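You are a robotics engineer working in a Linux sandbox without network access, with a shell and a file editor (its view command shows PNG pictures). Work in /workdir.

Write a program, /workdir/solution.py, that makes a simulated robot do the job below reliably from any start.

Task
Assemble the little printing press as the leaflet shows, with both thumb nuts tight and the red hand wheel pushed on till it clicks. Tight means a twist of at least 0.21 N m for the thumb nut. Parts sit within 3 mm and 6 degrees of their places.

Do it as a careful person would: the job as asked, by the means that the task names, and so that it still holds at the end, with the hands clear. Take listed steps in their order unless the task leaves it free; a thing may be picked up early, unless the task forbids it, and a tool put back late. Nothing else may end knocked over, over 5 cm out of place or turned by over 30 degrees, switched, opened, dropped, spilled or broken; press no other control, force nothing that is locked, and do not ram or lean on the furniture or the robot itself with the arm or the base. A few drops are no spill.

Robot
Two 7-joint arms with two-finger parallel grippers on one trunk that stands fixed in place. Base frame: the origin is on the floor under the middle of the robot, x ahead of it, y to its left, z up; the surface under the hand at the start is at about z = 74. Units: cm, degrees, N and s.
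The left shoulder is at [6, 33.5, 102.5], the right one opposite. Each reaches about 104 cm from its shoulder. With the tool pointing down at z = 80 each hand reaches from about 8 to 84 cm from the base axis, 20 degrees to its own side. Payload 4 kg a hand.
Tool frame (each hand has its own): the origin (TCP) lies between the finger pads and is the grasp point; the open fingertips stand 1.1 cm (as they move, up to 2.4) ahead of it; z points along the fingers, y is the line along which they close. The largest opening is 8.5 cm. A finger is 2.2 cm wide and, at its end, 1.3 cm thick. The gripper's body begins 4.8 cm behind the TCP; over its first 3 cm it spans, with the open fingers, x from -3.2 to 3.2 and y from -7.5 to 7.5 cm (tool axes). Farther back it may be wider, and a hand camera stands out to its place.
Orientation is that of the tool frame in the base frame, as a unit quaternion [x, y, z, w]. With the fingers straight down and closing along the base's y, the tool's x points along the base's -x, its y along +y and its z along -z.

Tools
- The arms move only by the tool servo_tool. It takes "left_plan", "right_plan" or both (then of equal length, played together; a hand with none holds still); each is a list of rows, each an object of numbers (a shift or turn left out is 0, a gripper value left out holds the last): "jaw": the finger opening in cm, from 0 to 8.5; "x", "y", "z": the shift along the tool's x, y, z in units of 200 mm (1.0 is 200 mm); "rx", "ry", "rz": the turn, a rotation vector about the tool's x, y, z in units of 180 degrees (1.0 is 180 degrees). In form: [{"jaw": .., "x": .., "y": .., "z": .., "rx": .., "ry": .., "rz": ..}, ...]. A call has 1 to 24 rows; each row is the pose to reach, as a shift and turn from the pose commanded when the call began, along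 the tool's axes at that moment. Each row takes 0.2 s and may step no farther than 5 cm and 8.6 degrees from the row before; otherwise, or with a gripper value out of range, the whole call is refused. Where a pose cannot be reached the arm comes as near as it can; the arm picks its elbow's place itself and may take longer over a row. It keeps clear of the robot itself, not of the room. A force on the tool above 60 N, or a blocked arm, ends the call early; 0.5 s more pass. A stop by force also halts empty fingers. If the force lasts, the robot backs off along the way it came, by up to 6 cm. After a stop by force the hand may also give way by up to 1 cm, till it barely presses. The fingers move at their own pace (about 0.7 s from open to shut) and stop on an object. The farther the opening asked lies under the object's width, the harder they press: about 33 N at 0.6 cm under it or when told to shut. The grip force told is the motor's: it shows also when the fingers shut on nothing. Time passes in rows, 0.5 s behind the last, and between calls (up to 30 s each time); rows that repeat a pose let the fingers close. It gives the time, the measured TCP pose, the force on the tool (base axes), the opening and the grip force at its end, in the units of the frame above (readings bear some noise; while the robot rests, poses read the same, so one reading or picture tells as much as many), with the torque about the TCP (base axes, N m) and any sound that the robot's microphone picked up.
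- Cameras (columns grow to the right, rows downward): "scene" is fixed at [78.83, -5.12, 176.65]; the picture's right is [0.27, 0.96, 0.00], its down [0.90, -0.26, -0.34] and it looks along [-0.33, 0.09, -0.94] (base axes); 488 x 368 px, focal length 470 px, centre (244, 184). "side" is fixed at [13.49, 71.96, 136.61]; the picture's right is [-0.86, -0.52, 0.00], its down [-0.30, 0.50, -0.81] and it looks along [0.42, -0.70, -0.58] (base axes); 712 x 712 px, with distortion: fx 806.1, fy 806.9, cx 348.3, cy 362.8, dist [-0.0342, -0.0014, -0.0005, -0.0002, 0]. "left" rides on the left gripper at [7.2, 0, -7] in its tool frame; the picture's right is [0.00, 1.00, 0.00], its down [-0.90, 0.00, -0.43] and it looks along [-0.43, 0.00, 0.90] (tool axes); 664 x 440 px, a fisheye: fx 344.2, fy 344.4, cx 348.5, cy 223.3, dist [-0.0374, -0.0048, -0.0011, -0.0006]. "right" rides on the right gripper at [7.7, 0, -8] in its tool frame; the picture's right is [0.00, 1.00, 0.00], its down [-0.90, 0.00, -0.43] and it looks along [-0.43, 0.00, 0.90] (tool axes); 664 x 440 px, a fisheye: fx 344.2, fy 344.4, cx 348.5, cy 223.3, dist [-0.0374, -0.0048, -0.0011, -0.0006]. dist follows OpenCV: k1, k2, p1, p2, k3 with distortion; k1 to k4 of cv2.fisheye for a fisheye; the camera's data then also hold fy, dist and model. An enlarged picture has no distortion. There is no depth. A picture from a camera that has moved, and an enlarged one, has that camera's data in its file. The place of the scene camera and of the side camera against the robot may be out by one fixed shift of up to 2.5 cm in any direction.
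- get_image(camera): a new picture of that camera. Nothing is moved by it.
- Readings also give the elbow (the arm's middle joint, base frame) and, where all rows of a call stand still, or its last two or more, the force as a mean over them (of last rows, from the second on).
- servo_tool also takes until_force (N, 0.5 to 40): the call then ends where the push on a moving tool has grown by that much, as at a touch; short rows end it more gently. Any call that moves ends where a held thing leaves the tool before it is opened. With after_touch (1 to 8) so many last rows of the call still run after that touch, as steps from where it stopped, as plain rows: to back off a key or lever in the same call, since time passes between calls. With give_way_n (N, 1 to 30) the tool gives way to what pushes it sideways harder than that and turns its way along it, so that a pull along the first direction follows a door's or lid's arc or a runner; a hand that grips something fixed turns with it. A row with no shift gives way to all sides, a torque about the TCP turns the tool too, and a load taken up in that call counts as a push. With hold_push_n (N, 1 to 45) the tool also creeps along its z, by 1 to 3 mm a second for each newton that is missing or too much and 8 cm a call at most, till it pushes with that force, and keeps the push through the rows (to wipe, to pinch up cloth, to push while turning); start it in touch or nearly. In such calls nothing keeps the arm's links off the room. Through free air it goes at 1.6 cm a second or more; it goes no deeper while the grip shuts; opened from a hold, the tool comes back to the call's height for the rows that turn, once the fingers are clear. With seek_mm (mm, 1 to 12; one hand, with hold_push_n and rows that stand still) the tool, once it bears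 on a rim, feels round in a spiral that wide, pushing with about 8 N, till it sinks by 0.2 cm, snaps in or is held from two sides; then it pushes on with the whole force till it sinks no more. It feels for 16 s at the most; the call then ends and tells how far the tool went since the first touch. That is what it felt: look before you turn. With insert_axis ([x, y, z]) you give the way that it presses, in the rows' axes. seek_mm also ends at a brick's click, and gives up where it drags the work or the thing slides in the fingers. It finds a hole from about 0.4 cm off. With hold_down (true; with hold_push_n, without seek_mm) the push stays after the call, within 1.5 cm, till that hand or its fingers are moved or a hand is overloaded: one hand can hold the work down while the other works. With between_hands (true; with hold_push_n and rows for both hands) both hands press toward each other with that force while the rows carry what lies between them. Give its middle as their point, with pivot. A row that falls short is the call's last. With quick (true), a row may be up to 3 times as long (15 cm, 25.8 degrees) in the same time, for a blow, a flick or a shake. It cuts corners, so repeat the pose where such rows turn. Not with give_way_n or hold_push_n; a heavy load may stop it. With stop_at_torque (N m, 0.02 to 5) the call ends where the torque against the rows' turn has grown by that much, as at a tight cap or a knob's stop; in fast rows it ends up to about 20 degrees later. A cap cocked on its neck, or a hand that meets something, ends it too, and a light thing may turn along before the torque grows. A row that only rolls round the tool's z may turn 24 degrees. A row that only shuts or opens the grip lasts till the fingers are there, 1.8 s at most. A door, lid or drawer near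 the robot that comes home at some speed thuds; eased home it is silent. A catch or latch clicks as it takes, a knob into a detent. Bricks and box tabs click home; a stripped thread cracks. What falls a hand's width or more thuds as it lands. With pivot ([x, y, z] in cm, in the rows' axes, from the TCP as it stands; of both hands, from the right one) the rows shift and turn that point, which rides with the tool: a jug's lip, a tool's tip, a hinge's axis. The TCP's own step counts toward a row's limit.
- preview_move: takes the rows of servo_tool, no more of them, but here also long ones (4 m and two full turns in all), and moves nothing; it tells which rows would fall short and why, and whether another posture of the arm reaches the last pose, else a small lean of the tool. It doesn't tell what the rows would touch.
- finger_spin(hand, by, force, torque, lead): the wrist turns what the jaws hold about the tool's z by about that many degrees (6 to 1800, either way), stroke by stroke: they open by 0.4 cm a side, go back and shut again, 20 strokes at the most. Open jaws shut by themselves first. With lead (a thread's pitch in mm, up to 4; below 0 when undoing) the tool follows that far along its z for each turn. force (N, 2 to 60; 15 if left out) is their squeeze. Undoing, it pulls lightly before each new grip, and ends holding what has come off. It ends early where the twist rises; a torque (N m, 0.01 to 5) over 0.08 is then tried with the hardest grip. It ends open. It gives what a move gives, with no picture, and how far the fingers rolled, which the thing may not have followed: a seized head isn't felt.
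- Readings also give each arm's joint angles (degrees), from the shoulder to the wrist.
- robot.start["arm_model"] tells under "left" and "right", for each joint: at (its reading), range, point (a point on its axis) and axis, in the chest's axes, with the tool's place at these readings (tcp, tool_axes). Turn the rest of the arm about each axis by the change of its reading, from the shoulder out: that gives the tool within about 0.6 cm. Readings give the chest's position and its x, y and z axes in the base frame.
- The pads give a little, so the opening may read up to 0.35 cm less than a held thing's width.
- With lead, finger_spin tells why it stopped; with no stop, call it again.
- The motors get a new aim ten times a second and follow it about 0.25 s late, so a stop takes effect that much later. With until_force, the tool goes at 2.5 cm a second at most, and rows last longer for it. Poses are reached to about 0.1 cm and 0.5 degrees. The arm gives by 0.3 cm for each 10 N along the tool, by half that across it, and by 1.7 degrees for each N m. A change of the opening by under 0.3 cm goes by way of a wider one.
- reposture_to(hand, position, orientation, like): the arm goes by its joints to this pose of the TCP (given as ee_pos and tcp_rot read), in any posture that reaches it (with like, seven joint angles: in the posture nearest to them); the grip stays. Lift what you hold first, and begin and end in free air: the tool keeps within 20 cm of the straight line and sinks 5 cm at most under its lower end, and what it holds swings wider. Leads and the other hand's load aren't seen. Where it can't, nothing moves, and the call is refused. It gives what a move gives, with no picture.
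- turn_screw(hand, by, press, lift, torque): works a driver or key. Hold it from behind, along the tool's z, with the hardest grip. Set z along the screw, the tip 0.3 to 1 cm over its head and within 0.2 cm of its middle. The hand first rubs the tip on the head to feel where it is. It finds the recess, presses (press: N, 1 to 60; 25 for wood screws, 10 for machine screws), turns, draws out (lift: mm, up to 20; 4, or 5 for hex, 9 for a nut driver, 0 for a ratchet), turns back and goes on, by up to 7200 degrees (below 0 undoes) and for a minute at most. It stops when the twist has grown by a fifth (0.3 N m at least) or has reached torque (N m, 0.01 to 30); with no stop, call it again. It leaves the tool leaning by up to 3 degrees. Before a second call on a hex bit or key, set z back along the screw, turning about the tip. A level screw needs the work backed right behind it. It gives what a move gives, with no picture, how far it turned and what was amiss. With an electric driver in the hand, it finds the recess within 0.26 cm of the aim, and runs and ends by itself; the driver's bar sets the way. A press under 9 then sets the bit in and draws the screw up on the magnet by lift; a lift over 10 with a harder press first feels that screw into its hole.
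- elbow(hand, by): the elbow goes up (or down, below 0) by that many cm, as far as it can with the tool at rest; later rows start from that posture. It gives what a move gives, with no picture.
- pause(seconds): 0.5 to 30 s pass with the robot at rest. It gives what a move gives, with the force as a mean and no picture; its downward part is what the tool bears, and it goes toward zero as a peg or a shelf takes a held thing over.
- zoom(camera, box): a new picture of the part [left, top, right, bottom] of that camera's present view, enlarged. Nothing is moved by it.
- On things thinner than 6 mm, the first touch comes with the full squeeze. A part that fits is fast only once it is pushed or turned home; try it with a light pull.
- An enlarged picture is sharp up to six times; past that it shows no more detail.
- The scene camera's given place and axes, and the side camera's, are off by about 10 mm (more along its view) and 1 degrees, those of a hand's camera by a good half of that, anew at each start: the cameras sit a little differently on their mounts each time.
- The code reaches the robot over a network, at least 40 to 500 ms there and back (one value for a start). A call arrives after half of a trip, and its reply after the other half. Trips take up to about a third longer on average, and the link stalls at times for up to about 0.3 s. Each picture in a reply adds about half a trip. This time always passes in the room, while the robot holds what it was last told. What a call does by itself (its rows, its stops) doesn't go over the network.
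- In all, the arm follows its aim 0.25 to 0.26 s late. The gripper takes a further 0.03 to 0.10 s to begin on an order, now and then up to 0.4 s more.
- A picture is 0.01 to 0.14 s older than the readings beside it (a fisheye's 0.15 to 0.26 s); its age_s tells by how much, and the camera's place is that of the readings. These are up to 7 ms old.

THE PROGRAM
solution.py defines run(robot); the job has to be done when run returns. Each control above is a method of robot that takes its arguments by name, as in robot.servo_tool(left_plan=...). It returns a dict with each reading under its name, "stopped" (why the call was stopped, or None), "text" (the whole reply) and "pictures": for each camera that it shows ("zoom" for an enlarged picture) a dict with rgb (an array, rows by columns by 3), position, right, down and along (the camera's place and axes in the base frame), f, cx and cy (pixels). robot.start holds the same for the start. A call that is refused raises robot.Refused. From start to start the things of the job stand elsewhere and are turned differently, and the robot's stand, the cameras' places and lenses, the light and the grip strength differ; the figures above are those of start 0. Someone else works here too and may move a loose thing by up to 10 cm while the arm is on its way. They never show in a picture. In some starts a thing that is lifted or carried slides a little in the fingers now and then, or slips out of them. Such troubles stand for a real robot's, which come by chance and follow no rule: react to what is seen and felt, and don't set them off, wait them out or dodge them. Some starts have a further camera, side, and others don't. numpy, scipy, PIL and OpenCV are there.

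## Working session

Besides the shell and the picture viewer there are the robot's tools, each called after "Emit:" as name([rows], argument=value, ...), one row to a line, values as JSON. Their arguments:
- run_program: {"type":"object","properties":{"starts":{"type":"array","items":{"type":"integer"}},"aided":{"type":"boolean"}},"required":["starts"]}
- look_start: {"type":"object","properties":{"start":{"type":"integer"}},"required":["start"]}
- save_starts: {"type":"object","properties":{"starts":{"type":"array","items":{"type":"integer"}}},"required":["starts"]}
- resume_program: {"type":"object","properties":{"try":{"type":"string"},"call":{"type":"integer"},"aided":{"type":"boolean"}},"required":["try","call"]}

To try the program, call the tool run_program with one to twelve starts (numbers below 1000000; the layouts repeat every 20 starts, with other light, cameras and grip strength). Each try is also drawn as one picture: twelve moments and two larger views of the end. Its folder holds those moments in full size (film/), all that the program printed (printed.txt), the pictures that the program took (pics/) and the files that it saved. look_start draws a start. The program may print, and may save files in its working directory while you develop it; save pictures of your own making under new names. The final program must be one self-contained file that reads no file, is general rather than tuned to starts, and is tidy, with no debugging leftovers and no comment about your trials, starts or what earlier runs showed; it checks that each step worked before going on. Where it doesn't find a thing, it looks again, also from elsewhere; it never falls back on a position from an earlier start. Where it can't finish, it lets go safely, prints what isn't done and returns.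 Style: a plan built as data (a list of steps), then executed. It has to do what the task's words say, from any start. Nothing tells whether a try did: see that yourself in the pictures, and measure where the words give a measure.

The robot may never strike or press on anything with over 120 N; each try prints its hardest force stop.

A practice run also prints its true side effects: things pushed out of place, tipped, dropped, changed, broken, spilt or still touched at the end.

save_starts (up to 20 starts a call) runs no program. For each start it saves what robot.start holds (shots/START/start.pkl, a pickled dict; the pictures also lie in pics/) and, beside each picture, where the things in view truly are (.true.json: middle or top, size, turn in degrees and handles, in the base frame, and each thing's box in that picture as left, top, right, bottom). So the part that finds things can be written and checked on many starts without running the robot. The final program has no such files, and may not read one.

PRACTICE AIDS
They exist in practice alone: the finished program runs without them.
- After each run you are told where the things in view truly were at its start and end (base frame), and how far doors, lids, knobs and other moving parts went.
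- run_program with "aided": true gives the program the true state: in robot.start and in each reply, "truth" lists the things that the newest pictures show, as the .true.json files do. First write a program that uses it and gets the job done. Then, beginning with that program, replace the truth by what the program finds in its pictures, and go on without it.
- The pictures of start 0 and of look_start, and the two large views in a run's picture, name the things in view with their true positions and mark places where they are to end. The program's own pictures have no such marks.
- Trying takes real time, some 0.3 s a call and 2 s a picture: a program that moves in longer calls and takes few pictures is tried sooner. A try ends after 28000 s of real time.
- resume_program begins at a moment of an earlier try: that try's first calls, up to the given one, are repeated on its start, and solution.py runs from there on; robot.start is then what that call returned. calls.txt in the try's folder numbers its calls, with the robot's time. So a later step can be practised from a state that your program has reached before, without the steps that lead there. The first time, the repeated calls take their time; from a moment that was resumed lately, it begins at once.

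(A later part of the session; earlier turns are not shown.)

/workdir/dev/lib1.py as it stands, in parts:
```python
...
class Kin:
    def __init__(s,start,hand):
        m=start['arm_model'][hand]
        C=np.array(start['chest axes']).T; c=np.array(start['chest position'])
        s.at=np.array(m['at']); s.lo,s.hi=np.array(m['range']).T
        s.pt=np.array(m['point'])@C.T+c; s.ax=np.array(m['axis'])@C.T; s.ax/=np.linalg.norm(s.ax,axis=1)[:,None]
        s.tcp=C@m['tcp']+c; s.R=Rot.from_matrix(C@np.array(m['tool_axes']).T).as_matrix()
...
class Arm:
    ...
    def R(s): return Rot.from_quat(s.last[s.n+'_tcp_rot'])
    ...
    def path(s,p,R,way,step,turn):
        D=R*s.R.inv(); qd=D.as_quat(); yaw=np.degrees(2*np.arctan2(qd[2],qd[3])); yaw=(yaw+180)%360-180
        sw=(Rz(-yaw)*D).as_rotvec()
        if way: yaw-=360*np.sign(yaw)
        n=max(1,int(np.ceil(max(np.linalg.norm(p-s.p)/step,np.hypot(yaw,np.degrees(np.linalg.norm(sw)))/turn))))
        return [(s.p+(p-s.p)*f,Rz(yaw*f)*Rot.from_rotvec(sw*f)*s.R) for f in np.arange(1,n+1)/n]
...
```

View /tmp/m.png

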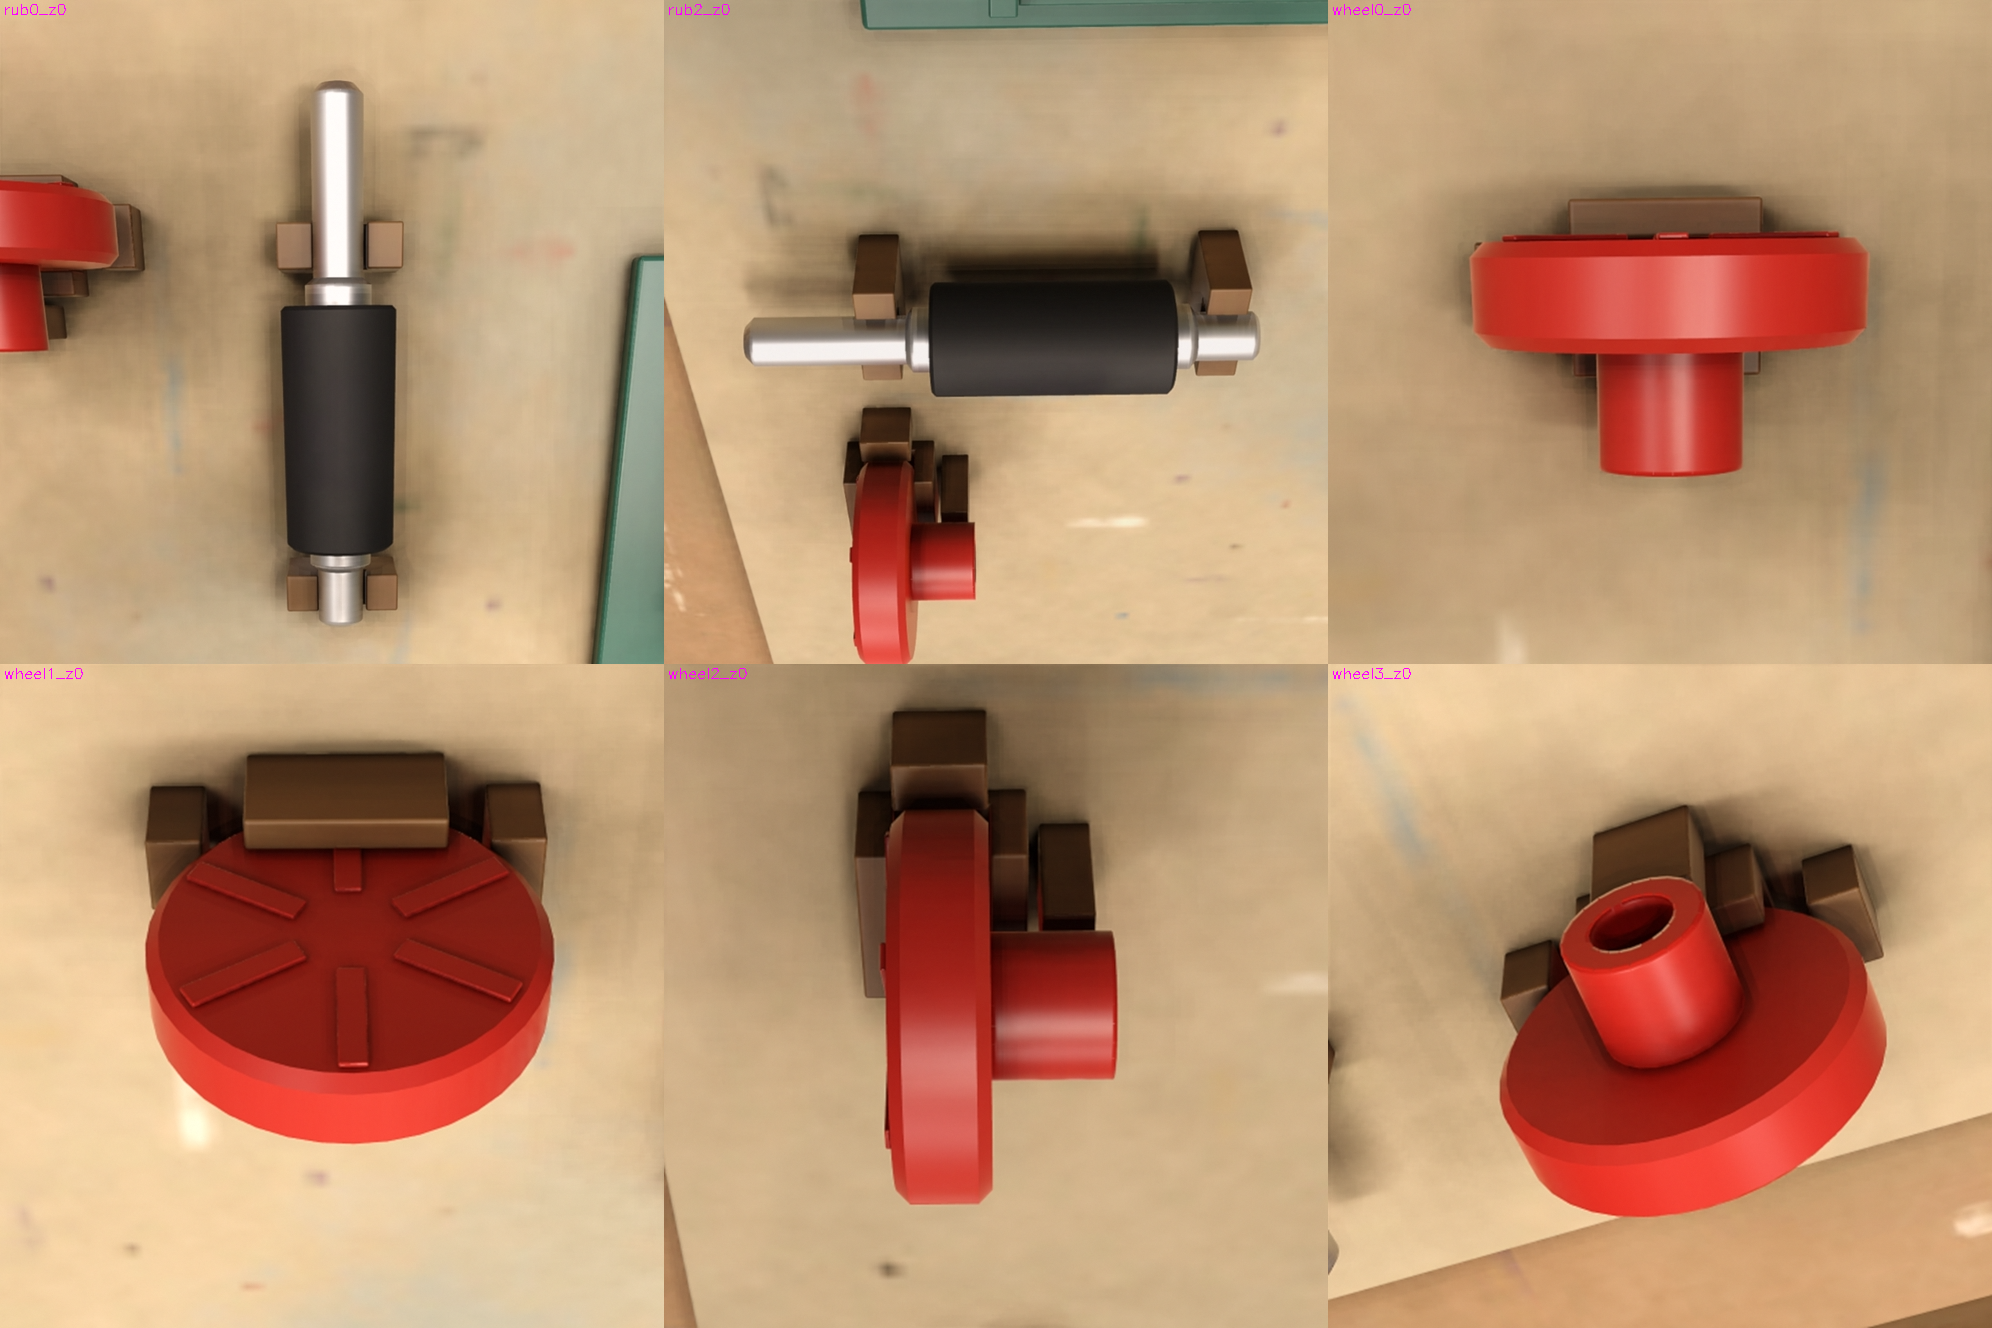

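View /tmp/m2.png

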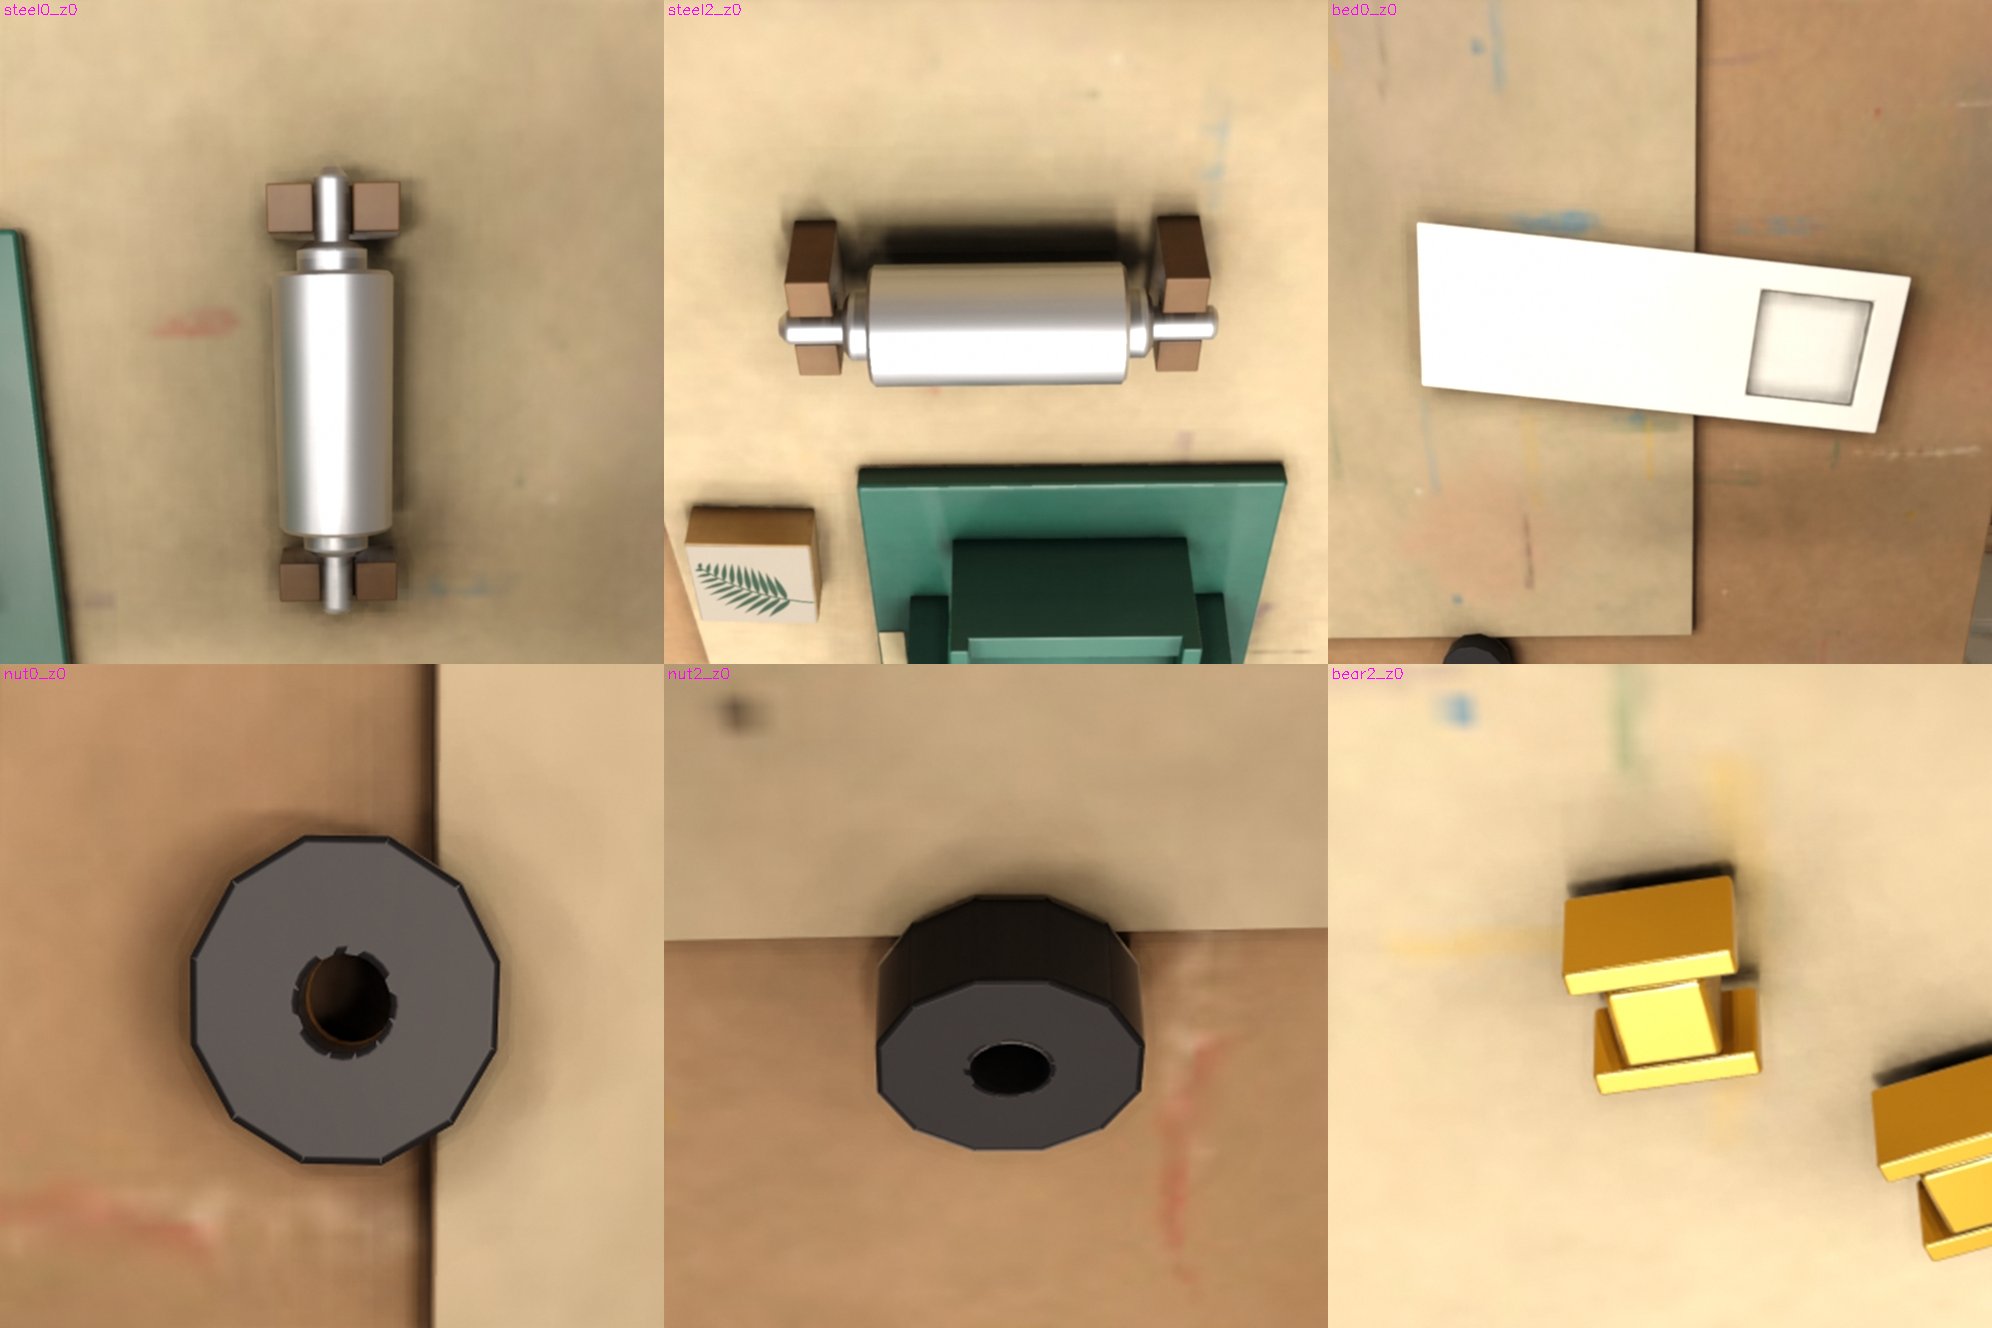

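```bash
cd /workdir && cat > dev/vis.py <<'E'
import numpy as np, cv2
from scipy.spatial import ConvexHull
from scipy.spatial.transform import Rotation as Rot

def pose(p=(0,0,0),yaw=0.0,R=None):
    T=np.eye(4); T[:3,3]=p
    T[:3,:3]=Rot.from_euler('z',yaw,degrees=True).as_matrix() if R is None else R
    return T
def twist(v):
    return pose(v[:3],R=cv2.Rodrigues(np.asarray(v[3:],float))[0])
def apply(T,P): return np.asarray(P,float)@T[:3,:3].T+T[:3,3]
inv=np.linalg.inv
def box(x0,x1,y0,y1,z0,z1): return np.array([(x,y,z) for x in (x0,x1) for y in (y0,y1) for z in (z0,z1)],float)
def prism_x(outline,x0,x1): return np.array([(x,y,z) for x in (x0,x1) for y,z in outline],float)
def lathe(profile,axis=2,at=(0,0,0),n=36,phase=0.):
    a=(np.arange(n)+phase)*2*np.pi/n
    P=np.vstack([np.c_[r*np.cos(a),r*np.sin(a),np.full(n,h)] for h,r in profile])
    return np.roll(P,axis+1,axis=1)+at
class Shape:
    def __init__(s,pieces,marks=(),spacing=0.2):
        s.pieces=pieces; s.planes=[]; rows=[]
        for k,V in enumerate(pieces):
            h=ConvexHull(V); eq=h.equations
            s.planes.append(eq[np.unique(np.round(eq,5),axis=0,return_index=True)[1]])
            for i,(tri,nb) in enumerate(zip(h.simplices,h.neighbors)):
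                for c,j in enumerate(nb):
                    if j>i and eq[i,:3]@eq[j,:3]<0.9999:
                        a,b=V[np.delete(tri,c)]
                        rows+=s._edge(a,b,eq[i,:3],eq[j,:3],k,spacing)
        E=np.array(rows); keep=np.ones(len(E),bool)
        for k,pl in enumerate(s.planes):
            for u,v in ((6,9),(9,6)):
                Q=E[:,:3]+0.02*E[:,u:u+3]-0.004*E[:,v:v+3]
                keep&=~(((Q@pl[:,:3].T+pl[:,3]).max(1)<0)&(E[:,12]!=k))
        rows=list(E[keep])
        for loop,normal in marks:
            for a,b in zip(loop,np.roll(loop,-1,0)): rows+=s._edge(a,b,normal,normal,-1,spacing)
        E=np.array(rows)
        s.P,s.t,s.n1,s.n2,s.piece=E[:,:3],E[:,3:6],E[:,6:9],E[:,9:12],E[:,12].astype(int)
        s.sharp=((s.n1*s.n2).sum(1)<0.6)|(s.piece<0)
    @staticmethod
    def _edge(a,b,n1,n2,k,spacing):
        L=np.linalg.norm(b-a); n=max(1,round(L/spacing))
        return [np.r_[a+(b-a)*(i+.5)/n,(b-a)/L,n1,n2,k] for i in range(n)]
    def hides(s,eye,P,margin=-0.012):
        D=eye-P; hit=np.zeros(len(P),bool)
        for pl in s.planes:
            d0=P@pl[:,:3].T+pl[:,3]-margin; dd=D@pl[:,:3].T
            with np.errstate(divide='ignore',invalid='ignore'): t=-d0/dd
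            lo=np.where(dd<0,t,0).max(1); hi=np.where(dd>0,t,1).min(1)
            hit|=np.maximum(lo,0)<np.minimum(hi,1)
        return hit
    def seen(s,eye):
        D=eye-s.P; D/=np.linalg.norm(D,axis=1)[:,None]
        a,b=(D*s.n1).sum(1),(D*s.n2).sum(1)
        outline=a*b<0
        i=np.flatnonzero(outline|(s.sharp&(a>0)&(b>0)))
        i=i[~s.hides(eye,s.P[i])]
        return i,outline[i]
class View:
    def __init__(s,pic):
        s.pic=pic; s.rgb=pic['rgb']; s.h,s.w=s.rgb.shape[:2]; s.f=pic['f']
        s.given=pose(pic['position'],R=Rot.from_matrix(np.c_[pic['right'],pic['down'],pic['along']]).as_matrix())
        s.T=s.given; s.img=cv2.GaussianBlur(np.sqrt(s.rgb.astype(np.float32)/255+0.02),(0,0),0.8)
    def lens(s,C):
        p=s.pic; X,Y,Z=C.T
        if p.get('model')=='fisheye':
            r=np.maximum(np.hypot(X,Y),1e-9); th=np.arctan2(r,Z); k=p['dist']
            g=th*(1+k[0]*th**2+k[1]*th**4+k[2]*th**6+k[3]*th**8)/r
        else: g=1/np.maximum(Z,1e-3)
        return np.c_[p['cx']-.5+p['f']*X*g,p['cy']-.5+p.get('fy',p['f'])*Y*g]
    def project(s,P): return s.lens(apply(inv(s.T),np.atleast_2d(P)))
    def sample(s,uv,img=None):
        uv=uv.astype(np.float32)
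        return cv2.remap(s.img if img is None else img,uv[...,0],uv[...,1],cv2.INTER_LINEAR,borderMode=cv2.BORDER_REPLICATE)
    def edges(s,uv,nrm,reach):
        d=np.arange(-np.ceil(reach)-2,np.ceil(reach)+2.1,0.5); tan=nrm[:,::-1]*[1,-1]
        prof=sum(s.sample(uv[:,None]+d[None,:,None]*nrm[:,None]+k*tan[:,None]) for k in (-1.5,0,1.5))/3
        g=np.linalg.norm(prof[:,2:]-prof[:,:-2],axis=2); d=d[1:-1]
        peak=(g[:,1:-1]>=g[:,2:])&(g[:,1:-1]>g[:,:-2])
        score=peak*np.minimum(g[:,1:-1],0.1+0.2*g[:,1:-1])*np.exp(-0.7*(d[1:-1]/reach)**2)
        j=score.argmax(1)+1; i=np.arange(len(uv)); a,b,c=g[i,j-1],g[i,j],g[i,j+1]
        off=d[j]+0.25*(a-c)/np.minimum(a-2*b+c,-1e-6)
        return off,np.where(score.max(1)>0,b,0)
def match(view,shape,T,reach,blockers=()):
    eye=view.T[:3,3]
    i,outline=shape.seen(apply(inv(T),eye))
    W=apply(T,shape.P[i]); uv=view.project(W)
    ok=(uv>6).all(1)&(uv<[view.w-7,view.h-7]).all(1)
    for b,B in blockers: ok&=~b.hides(apply(inv(B),eye),apply(inv(B),W),0.0)
    i,uv,W,outline=i[ok],uv[ok],W[ok],outline[ok]
    tan=view.project(W+0.01*shape.t[i]@T[:3,:3].T)-uv
    nrm=tan[:,::-1]*[1,-1]/np.maximum(np.linalg.norm(tan,axis=1),1e-9)[:,None]
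    px=view.f/np.linalg.norm(W-eye,axis=1).mean()
    off,g=view.edges(uv,nrm,max(1.5,reach*px))
    return dict(i=i,uv=uv,nrm=nrm,off=off,g=g,px=px,outline=outline)
def draw(view,shape,T,blockers=(),scale=1,img=None):
    img=cv2.resize(view.rgb[:,:,::-1],None,fx=scale,fy=scale,interpolation=cv2.INTER_CUBIC) if img is None else img
    m=match(view,shape,T,0.05,blockers)
    for (u,v),o,g in zip(m['uv'],m['off'],m['g']):
        good=abs(o)/m['px']<0.03 and g>0.01
        cv2.circle(img,(int((u+.5)*scale*16-8),int((v+.5)*scale*16-8)),14,(255,255,0) if good else (255,0,255),-1,cv2.LINE_AA,4)
    return img
E
cat > dev/fitframe.py <<'E'
import sys,pickle,glob; sys.path.insert(0,'/workdir/dev')
from vis import *
par=dict(bx=6,by=9.5,bz=0.8,ci=3.6,co=4.8,cb=4.2,ct=2.8,ch=9.6,sw=0.65,sn=0.43,sz=7.0,s0=1.9,cw=0.2,chh=0.3,sy0=6.1,sy1=7.1,sx=3.5,sh=3.7,lx=2.9,lh=4.1,px=4.2,py=2.0,pr=0.35,ph=12.35,dh=10.4,dr=0.35,st=0.2,ny=2.1,nx0=5.0,nx1=5.9)
def frame(p,spacing=0.25):
    globals().update(p)
    pcs=[box(-bx,bx,-by,by,0,bz)]
    for sgx in (-1,1):
        for sg in (-1,1):
            pcs.append(prism_x([(sg*sw,bz),(sg*cb,bz),(sg*ct,ch),(sg*(sw+cw),ch),(sg*sw,ch-chh)],sgx*ci,sgx*co))
            pcs.append(prism_x([(sg*sw,bz),(sg*sn,bz),(sg*sn,sz-st),(sg*sw,sz)],sgx*ci,sgx*co))
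            pcs.append(box(sgx*lx,sgx*sx,sg*sy0,sg*sy1,sh,lh))
            pcs.append(lathe([(ch,pr),(ph-0.1,pr),(ph,pr-0.08)] if sg==sgx else [(ch,dr),(dh-0.15,dr),(dh,dr-0.15)],at=(sgx*px,sg*py,0),n=16))
        pcs.append(box(sgx*ci,sgx*co,-sn,sn,bz,s0))
        pcs.append(box(-sx,sx,sgx*sy0,sgx*sy1,bz,sh))
    return Shape(pcs,[(np.array([(-nx0,-ny,bz),(-nx0,ny,bz),(-nx1,ny,bz),(-nx1,-ny,bz)]),np.array([0,0,1.]))],spacing)
if __name__=='__main__':
    S=frame(par); T=pose((50.2,0,74.6))
    ims=[draw(View(pickle.load(open(f'/workdir/runs/006_start0/{n}_z0.pkl','rb'))),S,T) for n in ('f00','f02','f05','f07','f11','g02')]
    cv2.imwrite('/tmp/m.png',np.vstack([np.hstack(ims[:3]),np.hstack(ims[3:])]))
E
time python3 dev/fitframe.py
cat > /tmp/a.py <<'E'
import sys,pickle,glob; sys.path.insert(0,'/workdir/dev')
from vis import *
for hand in ('left','right'):
    A=[];b=[];rs=[]
    for f in sorted(glob.glob('/workdir/runs/006_start0/*[0-9].pkl')):
        if '_z' in f: continue
        p=pickle.load(open(f,'rb'))
        if p['hand']!=hand: continue
        v=View(p); R=Rot.from_quat(p['rd'][hand+'_tcp_rot'])
        rs.append(R.inv()*Rot.from_matrix(v.T[:3,:3]))
        A.append(np.c_[np.eye(3),v.T[:3,:3]]); b.append(v.T[:3,3]-p['rd'][hand+'_ee_pos'])
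    A=np.vstack(A);b=np.hstack(b); x=np.linalg.lstsq(A,b,rcond=None)[0]
    m=Rot.concatenate(rs).mean()
    print(hand,x[:3],m.apply(x[3:]),(A@x-b).reshape(-1,3).std(0),m.as_matrix().round(4),np.array([(m.inv()*r).as_rotvec(degrees=True) for r in rs]).std(0))
E
python3 /tmp/a.py
```

```text
left [-0.07603658  0.00447839 -0.03912826] [ 7.22741329 -0.00949786 -7.00483734] [0.01316419 0.01346438 0.01520846] [[-4.000e-04 -9.027e-01 -4.303e-01]
 [ 1.000e+00 -1.000e-04 -6.000e-04]
 [ 4.000e-04 -4.303e-01  9.027e-01]] [0.04221749 0.05181528 0.04839984]
right [-0.02833243  0.1174274   0.02290927] [ 7.68859458e+00  4.09614026e-03 -8.02168269e+00] [0.01231433 0.0158813  0.01713444] [[-8.000e-04 -9.027e-01 -4.304e-01]
 [ 1.000e+00 -6.000e-04 -6.000e-04]
 [ 2.000e-04 -4.304e-01  9.027e-01]] [0.04652401 0.0531524  0.04603813]
real	0m1.966s
user	0m1.577s
sys	0m0.237s
```

View /tmp/m.png

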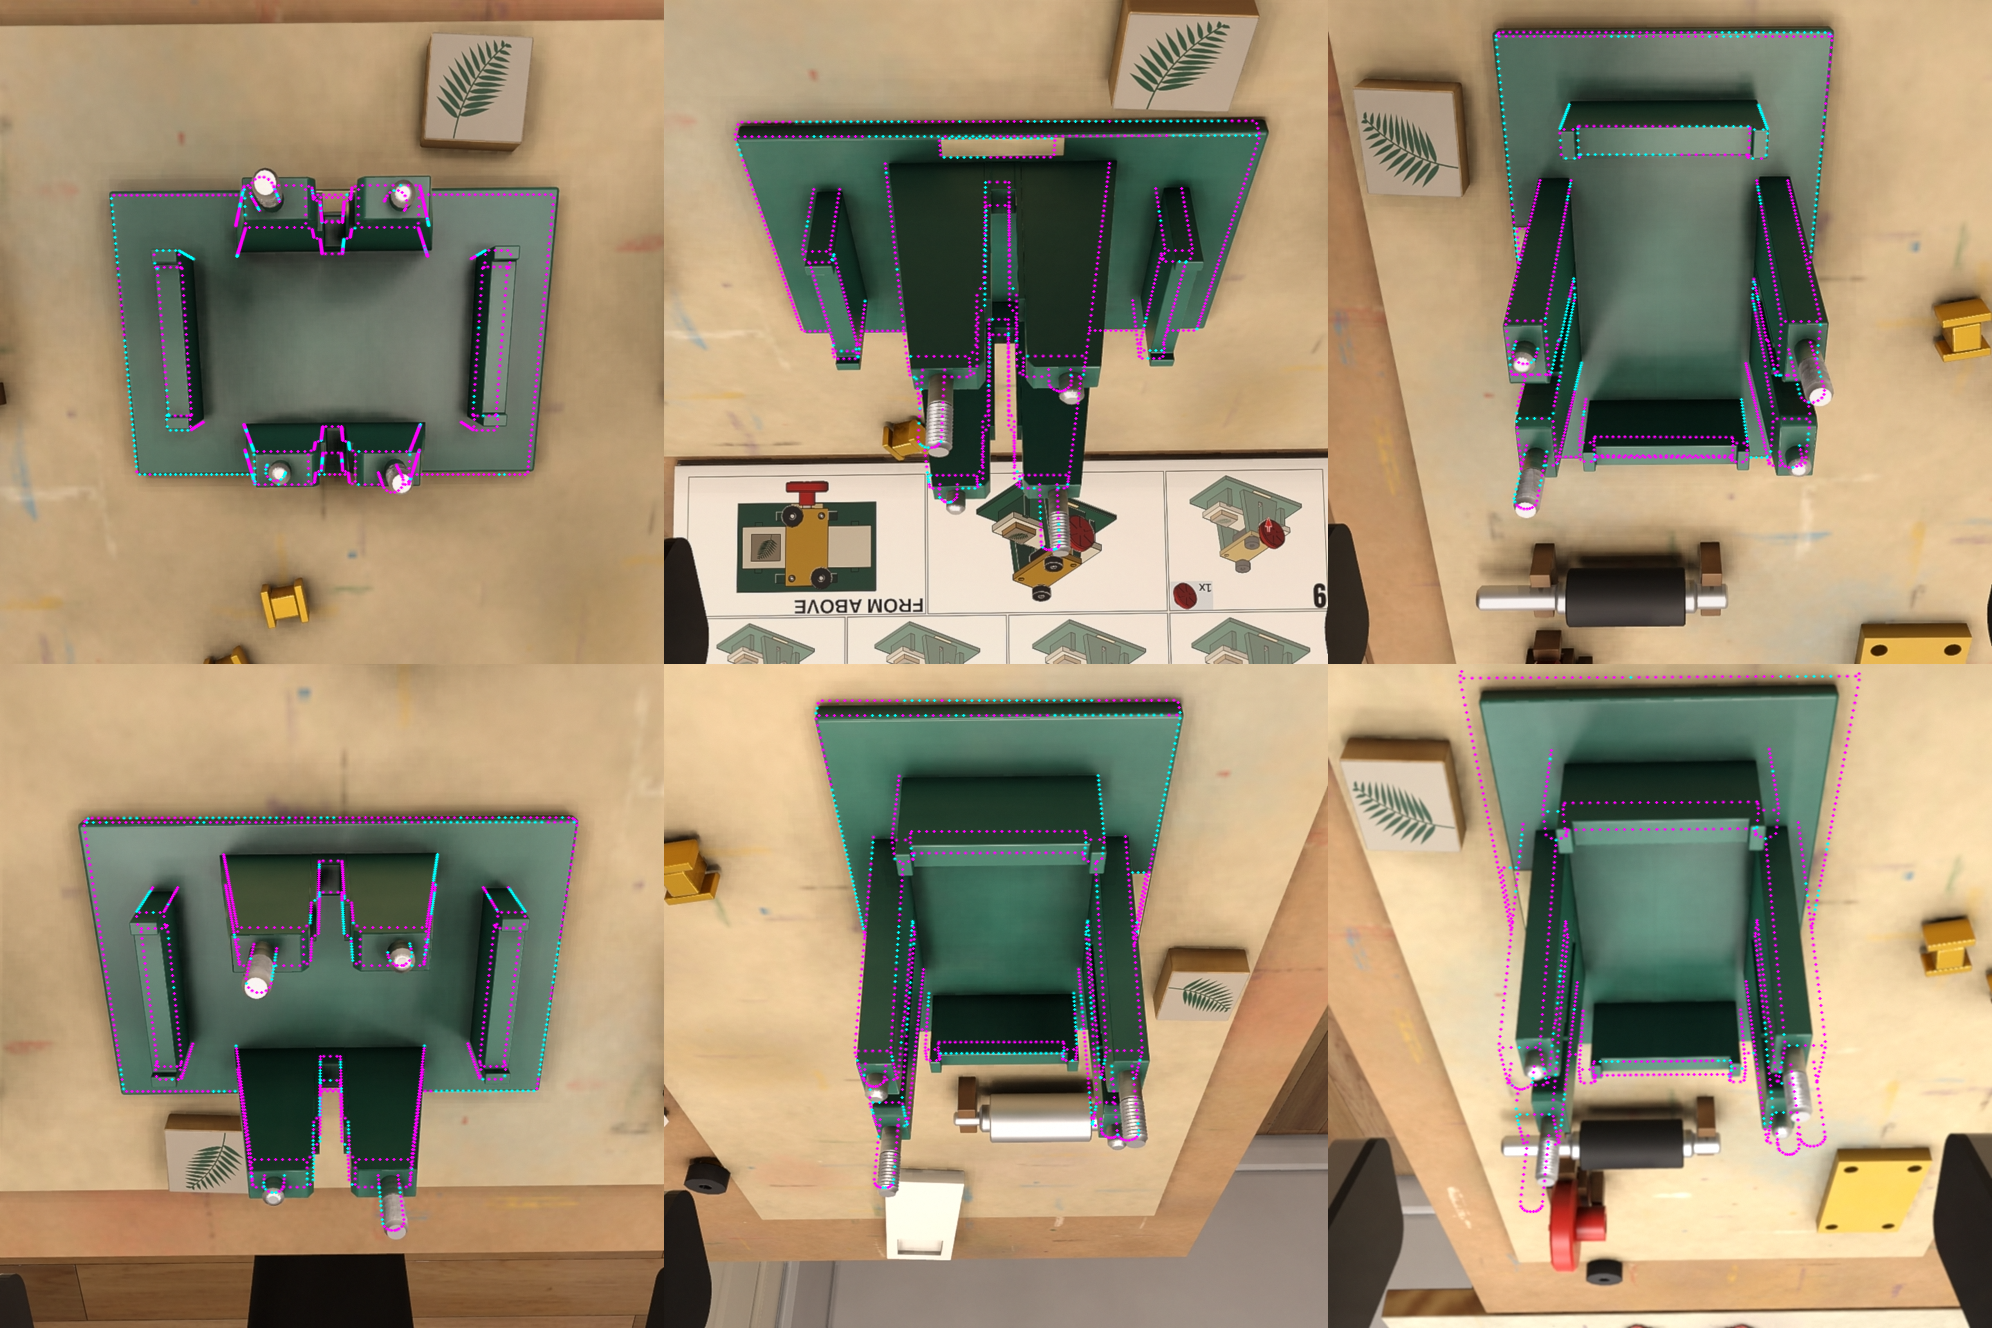

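```bash
cd /workdir && cat > /tmp/a.py <<'E'
import sys,pickle,glob; sys.path.insert(0,'/workdir/dev')
from fitframe import *
S=frame(par); T=pose((50.2,0,74.6))
ims=[]
for n in ('g00','g02','g03','g00_z0','g02_z0','g03_z0'):
    p=pickle.load(open(f'/workdir/runs/006_start0/{n}.pkl','rb'))
    print(n,{k:v for k,v in p.items() if k not in('rgb','rd')})
    ims.append(draw(View(p),S,T))
cv2.imwrite('/tmp/m.png',np.vstack([np.hstack(ims[:3]),np.hstack(ims[3:])]))
for n in ('f01_z0','f01_z1'):
    p=pickle.load(open(f'/workdir/runs/006_start0/{n}.pkl','rb'))
    print(n,{k:v for k,v in p.items() if k not in('rgb','rd')})
E
python3 /tmp/a.py
```

```text
g00 {'position': array([ 3.8000e+01, -1.0000e-02,  1.0615e+02]), 'right': array([-0.0083,  1.    , -0.0023]), 'down': array([0.9068, 0.0085, 0.4215]), 'along': array([ 0.4215,  0.0014, -0.9068]), 'f': 344.2, 'cx': 348.5, 'cy': 223.3, 'fy': 344.4, 'dist': array([-0.0374, -0.0048, -0.0011, -0.0006]), 'model': 'fisheye', 'age_s': 0.239, 'hand': 'left'}
g02 {'position': array([50.17, 22.09, 98.67]), 'right': array([ 1.    , -0.0014,  0.0076]), 'down': array([-0.0067, -0.642 ,  0.7667]), 'along': array([ 0.0037, -0.7667, -0.642 ]), 'f': 344.2, 'cx': 348.5, 'cy': 223.3, 'fy': 344.4, 'dist': array([-0.0374, -0.0048, -0.0011, -0.0006]), 'model': 'fisheye', 'age_s': 0.241, 'hand': 'left'}
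g03 {'position': array([ 57.39,   0.14, 107.83]), 'right': array([ 2.3e-03, -1.0e+00, -9.0e-04]), 'down': array([-0.9046, -0.0024,  0.4262]), 'along': array([-4.262e-01, -2.000e-04, -9.046e-01]), 'f': 344.2, 'cx': 348.5, 'cy': 223.3, 'fy': 344.4, 'dist': array([-0.0374, -0.0048, -0.0011, -0.0006]), 'model': 'fisheye', 'age_s': 0.229, 'hand': 'left'}
g00_z0 {'position': array([ 3.8000e+01, -1.0000e-02,  1.0615e+02]), 'right': array([-0.0083,  1.    , -0.0023]), 'down': array([0.9068, 0.0085, 0.4214]), 'along': array([ 0.4214,  0.0014, -0.9068]), 'f': 822.0, 'cx': 333.3, 'cy': 332.7, 'age_s': 0.233, 'hand': 'left'}
g02_z0 {'position': array([50.17, 22.09, 98.67]), 'right': array([ 1.    , -0.0014,  0.0076]), 'down': array([-0.0068, -0.642 ,  0.7667]), 'along': array([ 0.0038, -0.7668, -0.642 ]), 'f': 820.2, 'cx': 336.3, 'cy': 338.6, 'age_s': 0.242, 'hand': 'left'}
g03_z0 {'position': array([ 57.39,   0.14, 107.83]), 'right': array([ 2.4e-03, -1.0e+00, -9.0e-04]), 'down': array([-0.9047, -0.0025,  0.4261]), 'along': array([-4.261e-01, -2.000e-04, -9.047e-01]), 'f': 757.9, 'cx': 327.3, 'cy': 514.7, 'age_s': 0.224, 'hand': 'left'}
f01_z0 {'position': array([ 37.56,   0.12, 107.09]), 'right': array([0.0028, 1.    , 0.0032]), 'down': array([ 0.9078, -0.0038,  0.4195]), 'along': array([ 0.4195,  0.0017, -0.9078]), 'f': 820.7, 'cx': 339.4, 'cy': 329.8, 'age_s': 0.168, 'hand': 'right'}
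f01_z1 {'position': array([ 37.55,   0.12, 107.09]), 'right': array([0.0028, 1.    , 0.0032]), 'down': array([ 0.9078, -0.0038,  0.4194]), 'along': array([ 0.4194,  0.0017, -0.9078]), 'f': 2224.9, 'cx': 348.7, 'cy': 521.2, 'age_s': 0.153, 'hand': 'right'}
```

View /tmp/m.png

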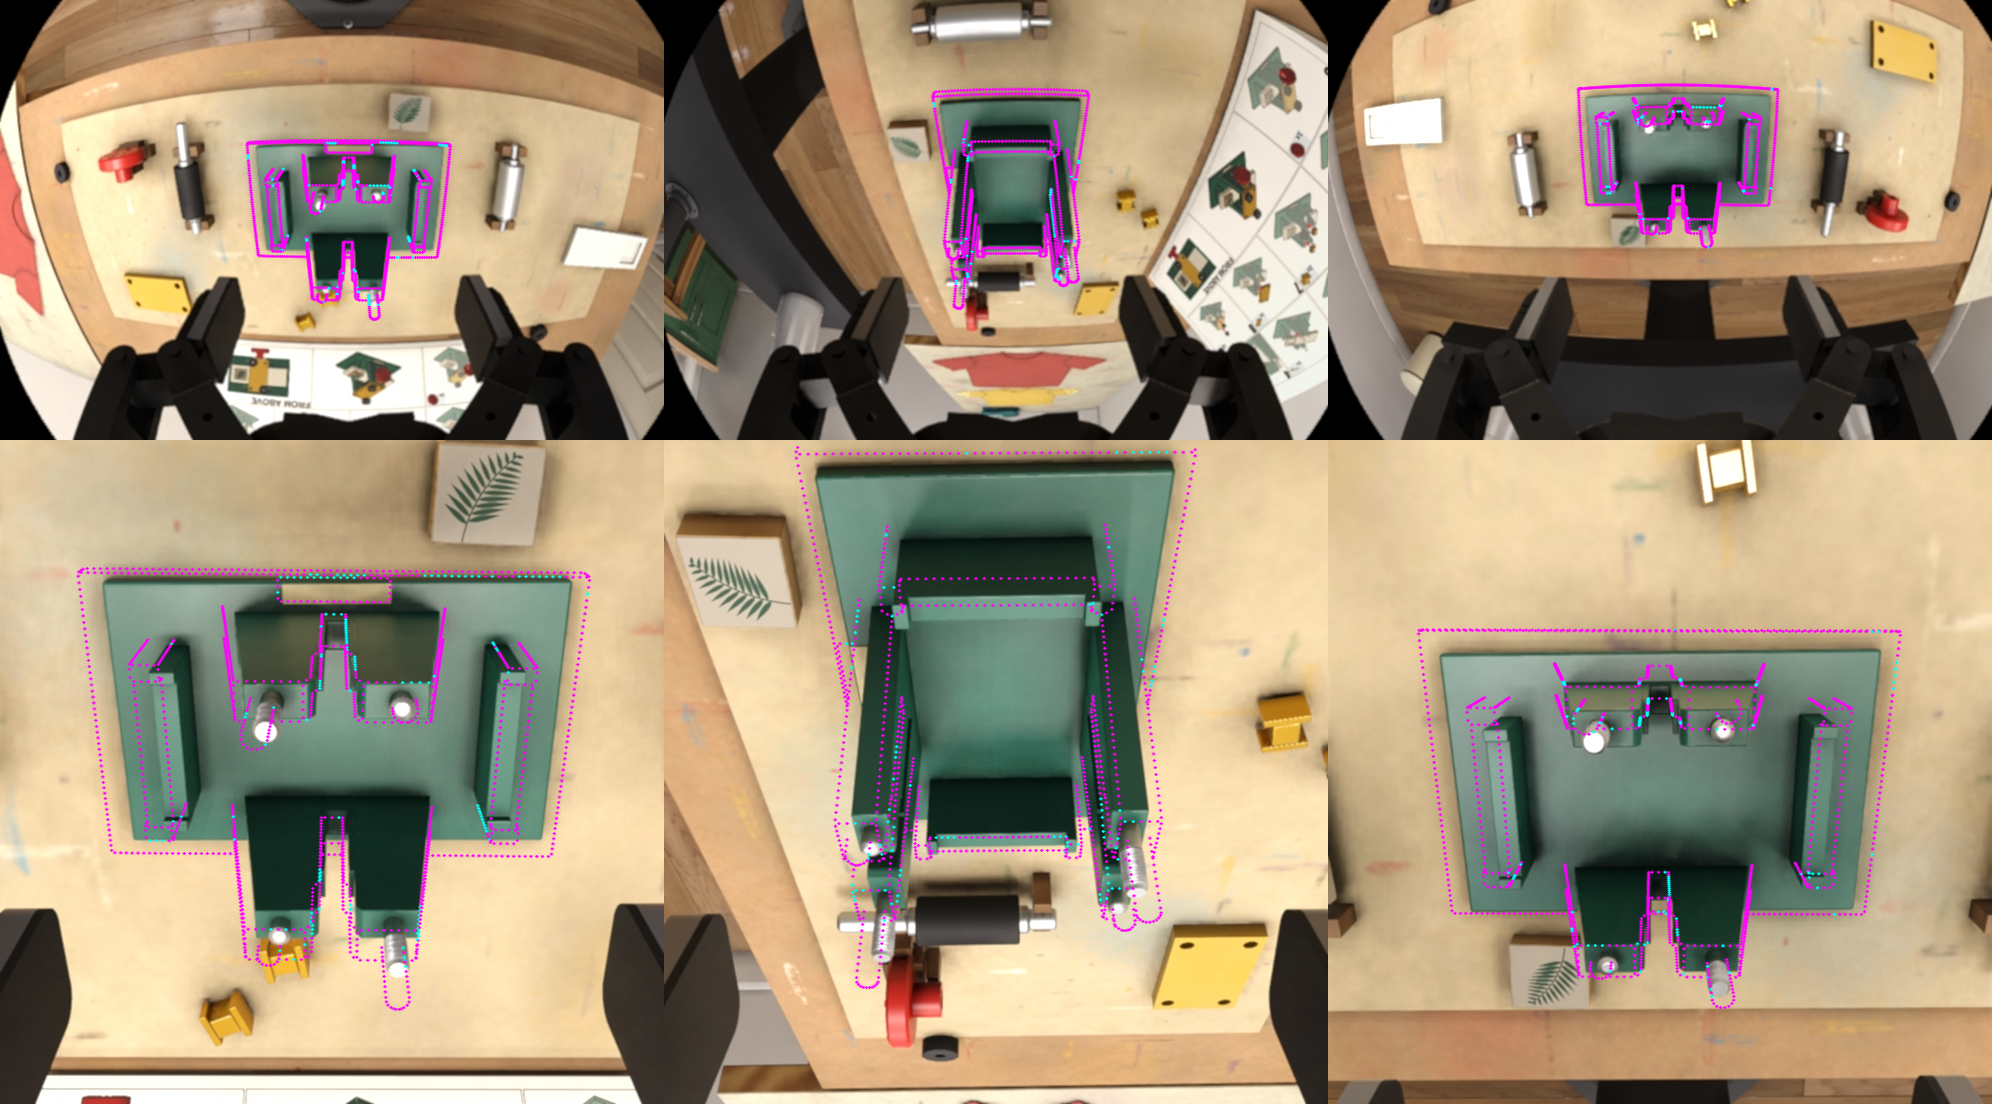

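```bash
cd /workdir && cat > dev/shapefit.py <<'E'
import sys,pickle,glob; sys.path.insert(0,'/workdir/dev')
from vis import *
from scipy.spatial import cKDTree
def load(fs): return [View(pickle.load(open(f,'rb'))) for f in fs]
def fitall(build,par,free,T,views,X,reaches,fitX=True,poseW=None,verbose=True,blockers=None,prior=0.3):
    par=dict(par); hands=sorted({v.pic['hand'] for v in views})
    poseW=np.full(6,1e-3) if poseW is None else np.array(poseW,float)
    p0=dict(par)
    for reach in reaches:
        S=build(par); D=[]
        for k in free:
            S2=build({**par,k:par[k]+0.002}); j=cKDTree(np.c_[S2.P,np.abs(S2.t)*.3]).query(np.c_[S.P,np.abs(S.t)*.3])[1]
            d=S2.P[j]-S.P; d-=S.t*(d*S.t).sum(1)[:,None]; d[np.linalg.norm(d,axis=1)>0.01]=0; D.append(d)
        n=6+6*len(hands)+len(free); Js=[];rs=[];ws=[];st=[]
        for v in views:
            v.T=v.given@X[v.pic['hand']]
            m=match(v,S,T,reach,blockers(v) if blockers else ()); P=S.P[m['i']]; J=np.zeros((len(P),n)); C=inv(v.T)@T
            f=lambda Q:((v.lens(Q)-m['uv'])*m['nrm']).sum(1)/m['px']
            for k in range(6):
                e=np.zeros(6); e[k]=1e-4
                J[:,k]=f(apply(C@twist(e),P))/1e-4
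                if fitX: J[:,6+6*hands.index(v.pic['hand'])+k]=f(apply(inv(twist(e))@C,P))/1e-4
            for k,d in enumerate(D): J[:,6+6*len(hands)+k]=f(apply(C,P+d[m['i']]))/0.002
            Js.append(J); rs.append(m['off']/m['px']); ws.append(np.clip(m['g']/0.04,0,1)); st.append(np.median(np.abs(rs[-1][m['g']>0.02])))
        J=np.vstack(Js); r=np.hstack(rs); w0=np.hstack(ws); x=np.zeros(n)
        reg=np.r_[poseW,np.full(6*len(hands),1e-3),np.full(len(free),prior)]
        for it in range(6):
            w=w0/(1+((r-J@x)/(reach*0.3))**2)**(1 if it<2 else 2)
            x=np.linalg.solve(J.T@(J*w[:,None])+np.diag(reg),J.T@(w*r))
        T=T@twist(x[:6])
        for i,h in enumerate(hands): X[h]=X[h]@twist(x[6+6*i:12+6*i])
        for i,k in enumerate(free): par[k]+=x[6+6*len(hands)+i]
    for v in views: v.T=v.given@X[v.pic['hand']]
    if verbose:
        print('med',np.round(st,3)); print('T',T[:3,3].round(3),Rot.from_matrix(T[:3,:3]).as_euler('xyz',degrees=True).round(2))
        if fitX:
            for h in hands: print(h,X[h][:3,3].round(3),Rot.from_matrix(X[h][:3,:3]).as_rotvec(degrees=True).round(3))
        print({k:round(float(par[k]),3) for k in free})
    return par,T
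def sheet(ims,fn='/tmp/m.png',cols=3):
    while len(ims)%cols: ims.append(np.zeros_like(ims[0]))
    cv2.imwrite(fn,np.vstack([np.hstack(ims[i:i+cols]) for i in range(0,len(ims),cols)]))
E
cat > /tmp/a.py <<'E'
import sys; sys.path.insert(0,'/workdir/dev')
from shapefit import *
from fitframe import frame,par
par.update(ch=10.0,sh=4.2,lh=4.6,dh=10.8,sz=7.4,s0=2.3)
X={'right':np.eye(4),'left':pose((0,0,-2.9))}
V=load(sorted(glob.glob('/workdir/runs/006_start0/f??_z0.pkl')))
T=pose((50.2,0,74.6))
par,T=fitall(frame,par,[],T,V,X,[.3,.3,.2,.2])
free=[k for k in par if k not in('bx','by')]
par,T=fitall(frame,par,free,T,V,X,[.2,.2,.15,.15,.1,.1])
V+=load(sorted(glob.glob('/workdir/runs/006_start0/f??_z[12].pkl')))
par,T=fitall(frame,par,free,T,V,X,[.1,.1,.07,.05,.05,.04])
pickle.dump((par,T,X),open('/tmp/fr.pkl','wb'))
S=frame(par,0.15)
sheet([draw(V[i],S,T) for i in (13+2,13+4,13+5,13+15,13+24,12)])
E
time python3 /tmp/a.py
```

```text
med [0.046 0.037 0.036 0.032 0.034 0.032 0.043 0.036 0.034 0.032 0.025 0.036
 0.031]
T [50.174  0.124 74.605] [-0.05  0.01  0.08]
right [-0.167 -0.234  0.453] [-0.284  0.097  0.474]
{}
med [0.016 0.013 0.03  0.011 0.011 0.025 0.013 0.013 0.017 0.012 0.016 0.019
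 0.018]
T [50.177  0.122 74.737] [-0.05  0.    0.06]
right [-0.18  -0.264  0.445] [-0.34   0.114  0.501]
{'bz': 0.668, 'ci': 3.628, 'co': 4.801, 'cb': 4.201, 'ct': 2.89, 'ch': 9.776, 'sw': 0.67, 'sn': 0.454, 'sz': 7.139, 's0': 2.243, 'cw': 0.189, 'chh': 0.239, 'sy0': 6.141, 'sy1': 7.071, 'sx': 3.387, 'sh': 4.038, 'lx': 2.938, 'lh': 4.444, 'px': 4.212, 'py': 2.003, 'pr': 0.389, 'ph': 12.293, 'dh': 10.601, 'dr': 0.379, 'st': -0.006, 'ny': 2.198, 'nx0': 5.064, 'nx1': 5.895}
med [0.014 0.011 0.028 0.01  0.012 0.022 0.013 0.012 0.017 0.014 0.016 0.02
 0.012 0.017 0.016 0.01  0.009 0.019 0.021 0.009 0.009 0.011 0.009 0.018
 0.032 0.009 0.009 0.009 0.012 0.014 0.019 0.011 0.012 0.015 0.01  0.03
 0.01  0.008 0.011]
T [50.178  0.119 74.755] [-0.06 -0.01  0.02]
right [-0.174 -0.257  0.533] [-0.279  0.103  0.522]
{'bz': 0.571, 'ci': 3.621, 'co': 4.796, 'cb': 4.203, 'ct': 2.891, 'ch': 9.699, 'sw': 0.666, 'sn': 0.451, 'sz': 7.015, 's0': 2.198, 'cw': 0.236, 'chh': 0.22, 'sy0': 6.128, 'sy1': 7.059, 'sx': 3.382, 'sh': 3.985, 'lx': 2.93, 'lh': 4.388, 'px': 4.203, 'py': 1.999, 'pr': 0.39, 'ph': 12.227, 'dh': 10.543, 'dr': 0.38, 'st': -0.08, 'ny': 2.202, 'nx0': 5.061, 'nx1': 5.88}
real	1m9.166s
user	1m9.472s
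sys	0m0.670s
```

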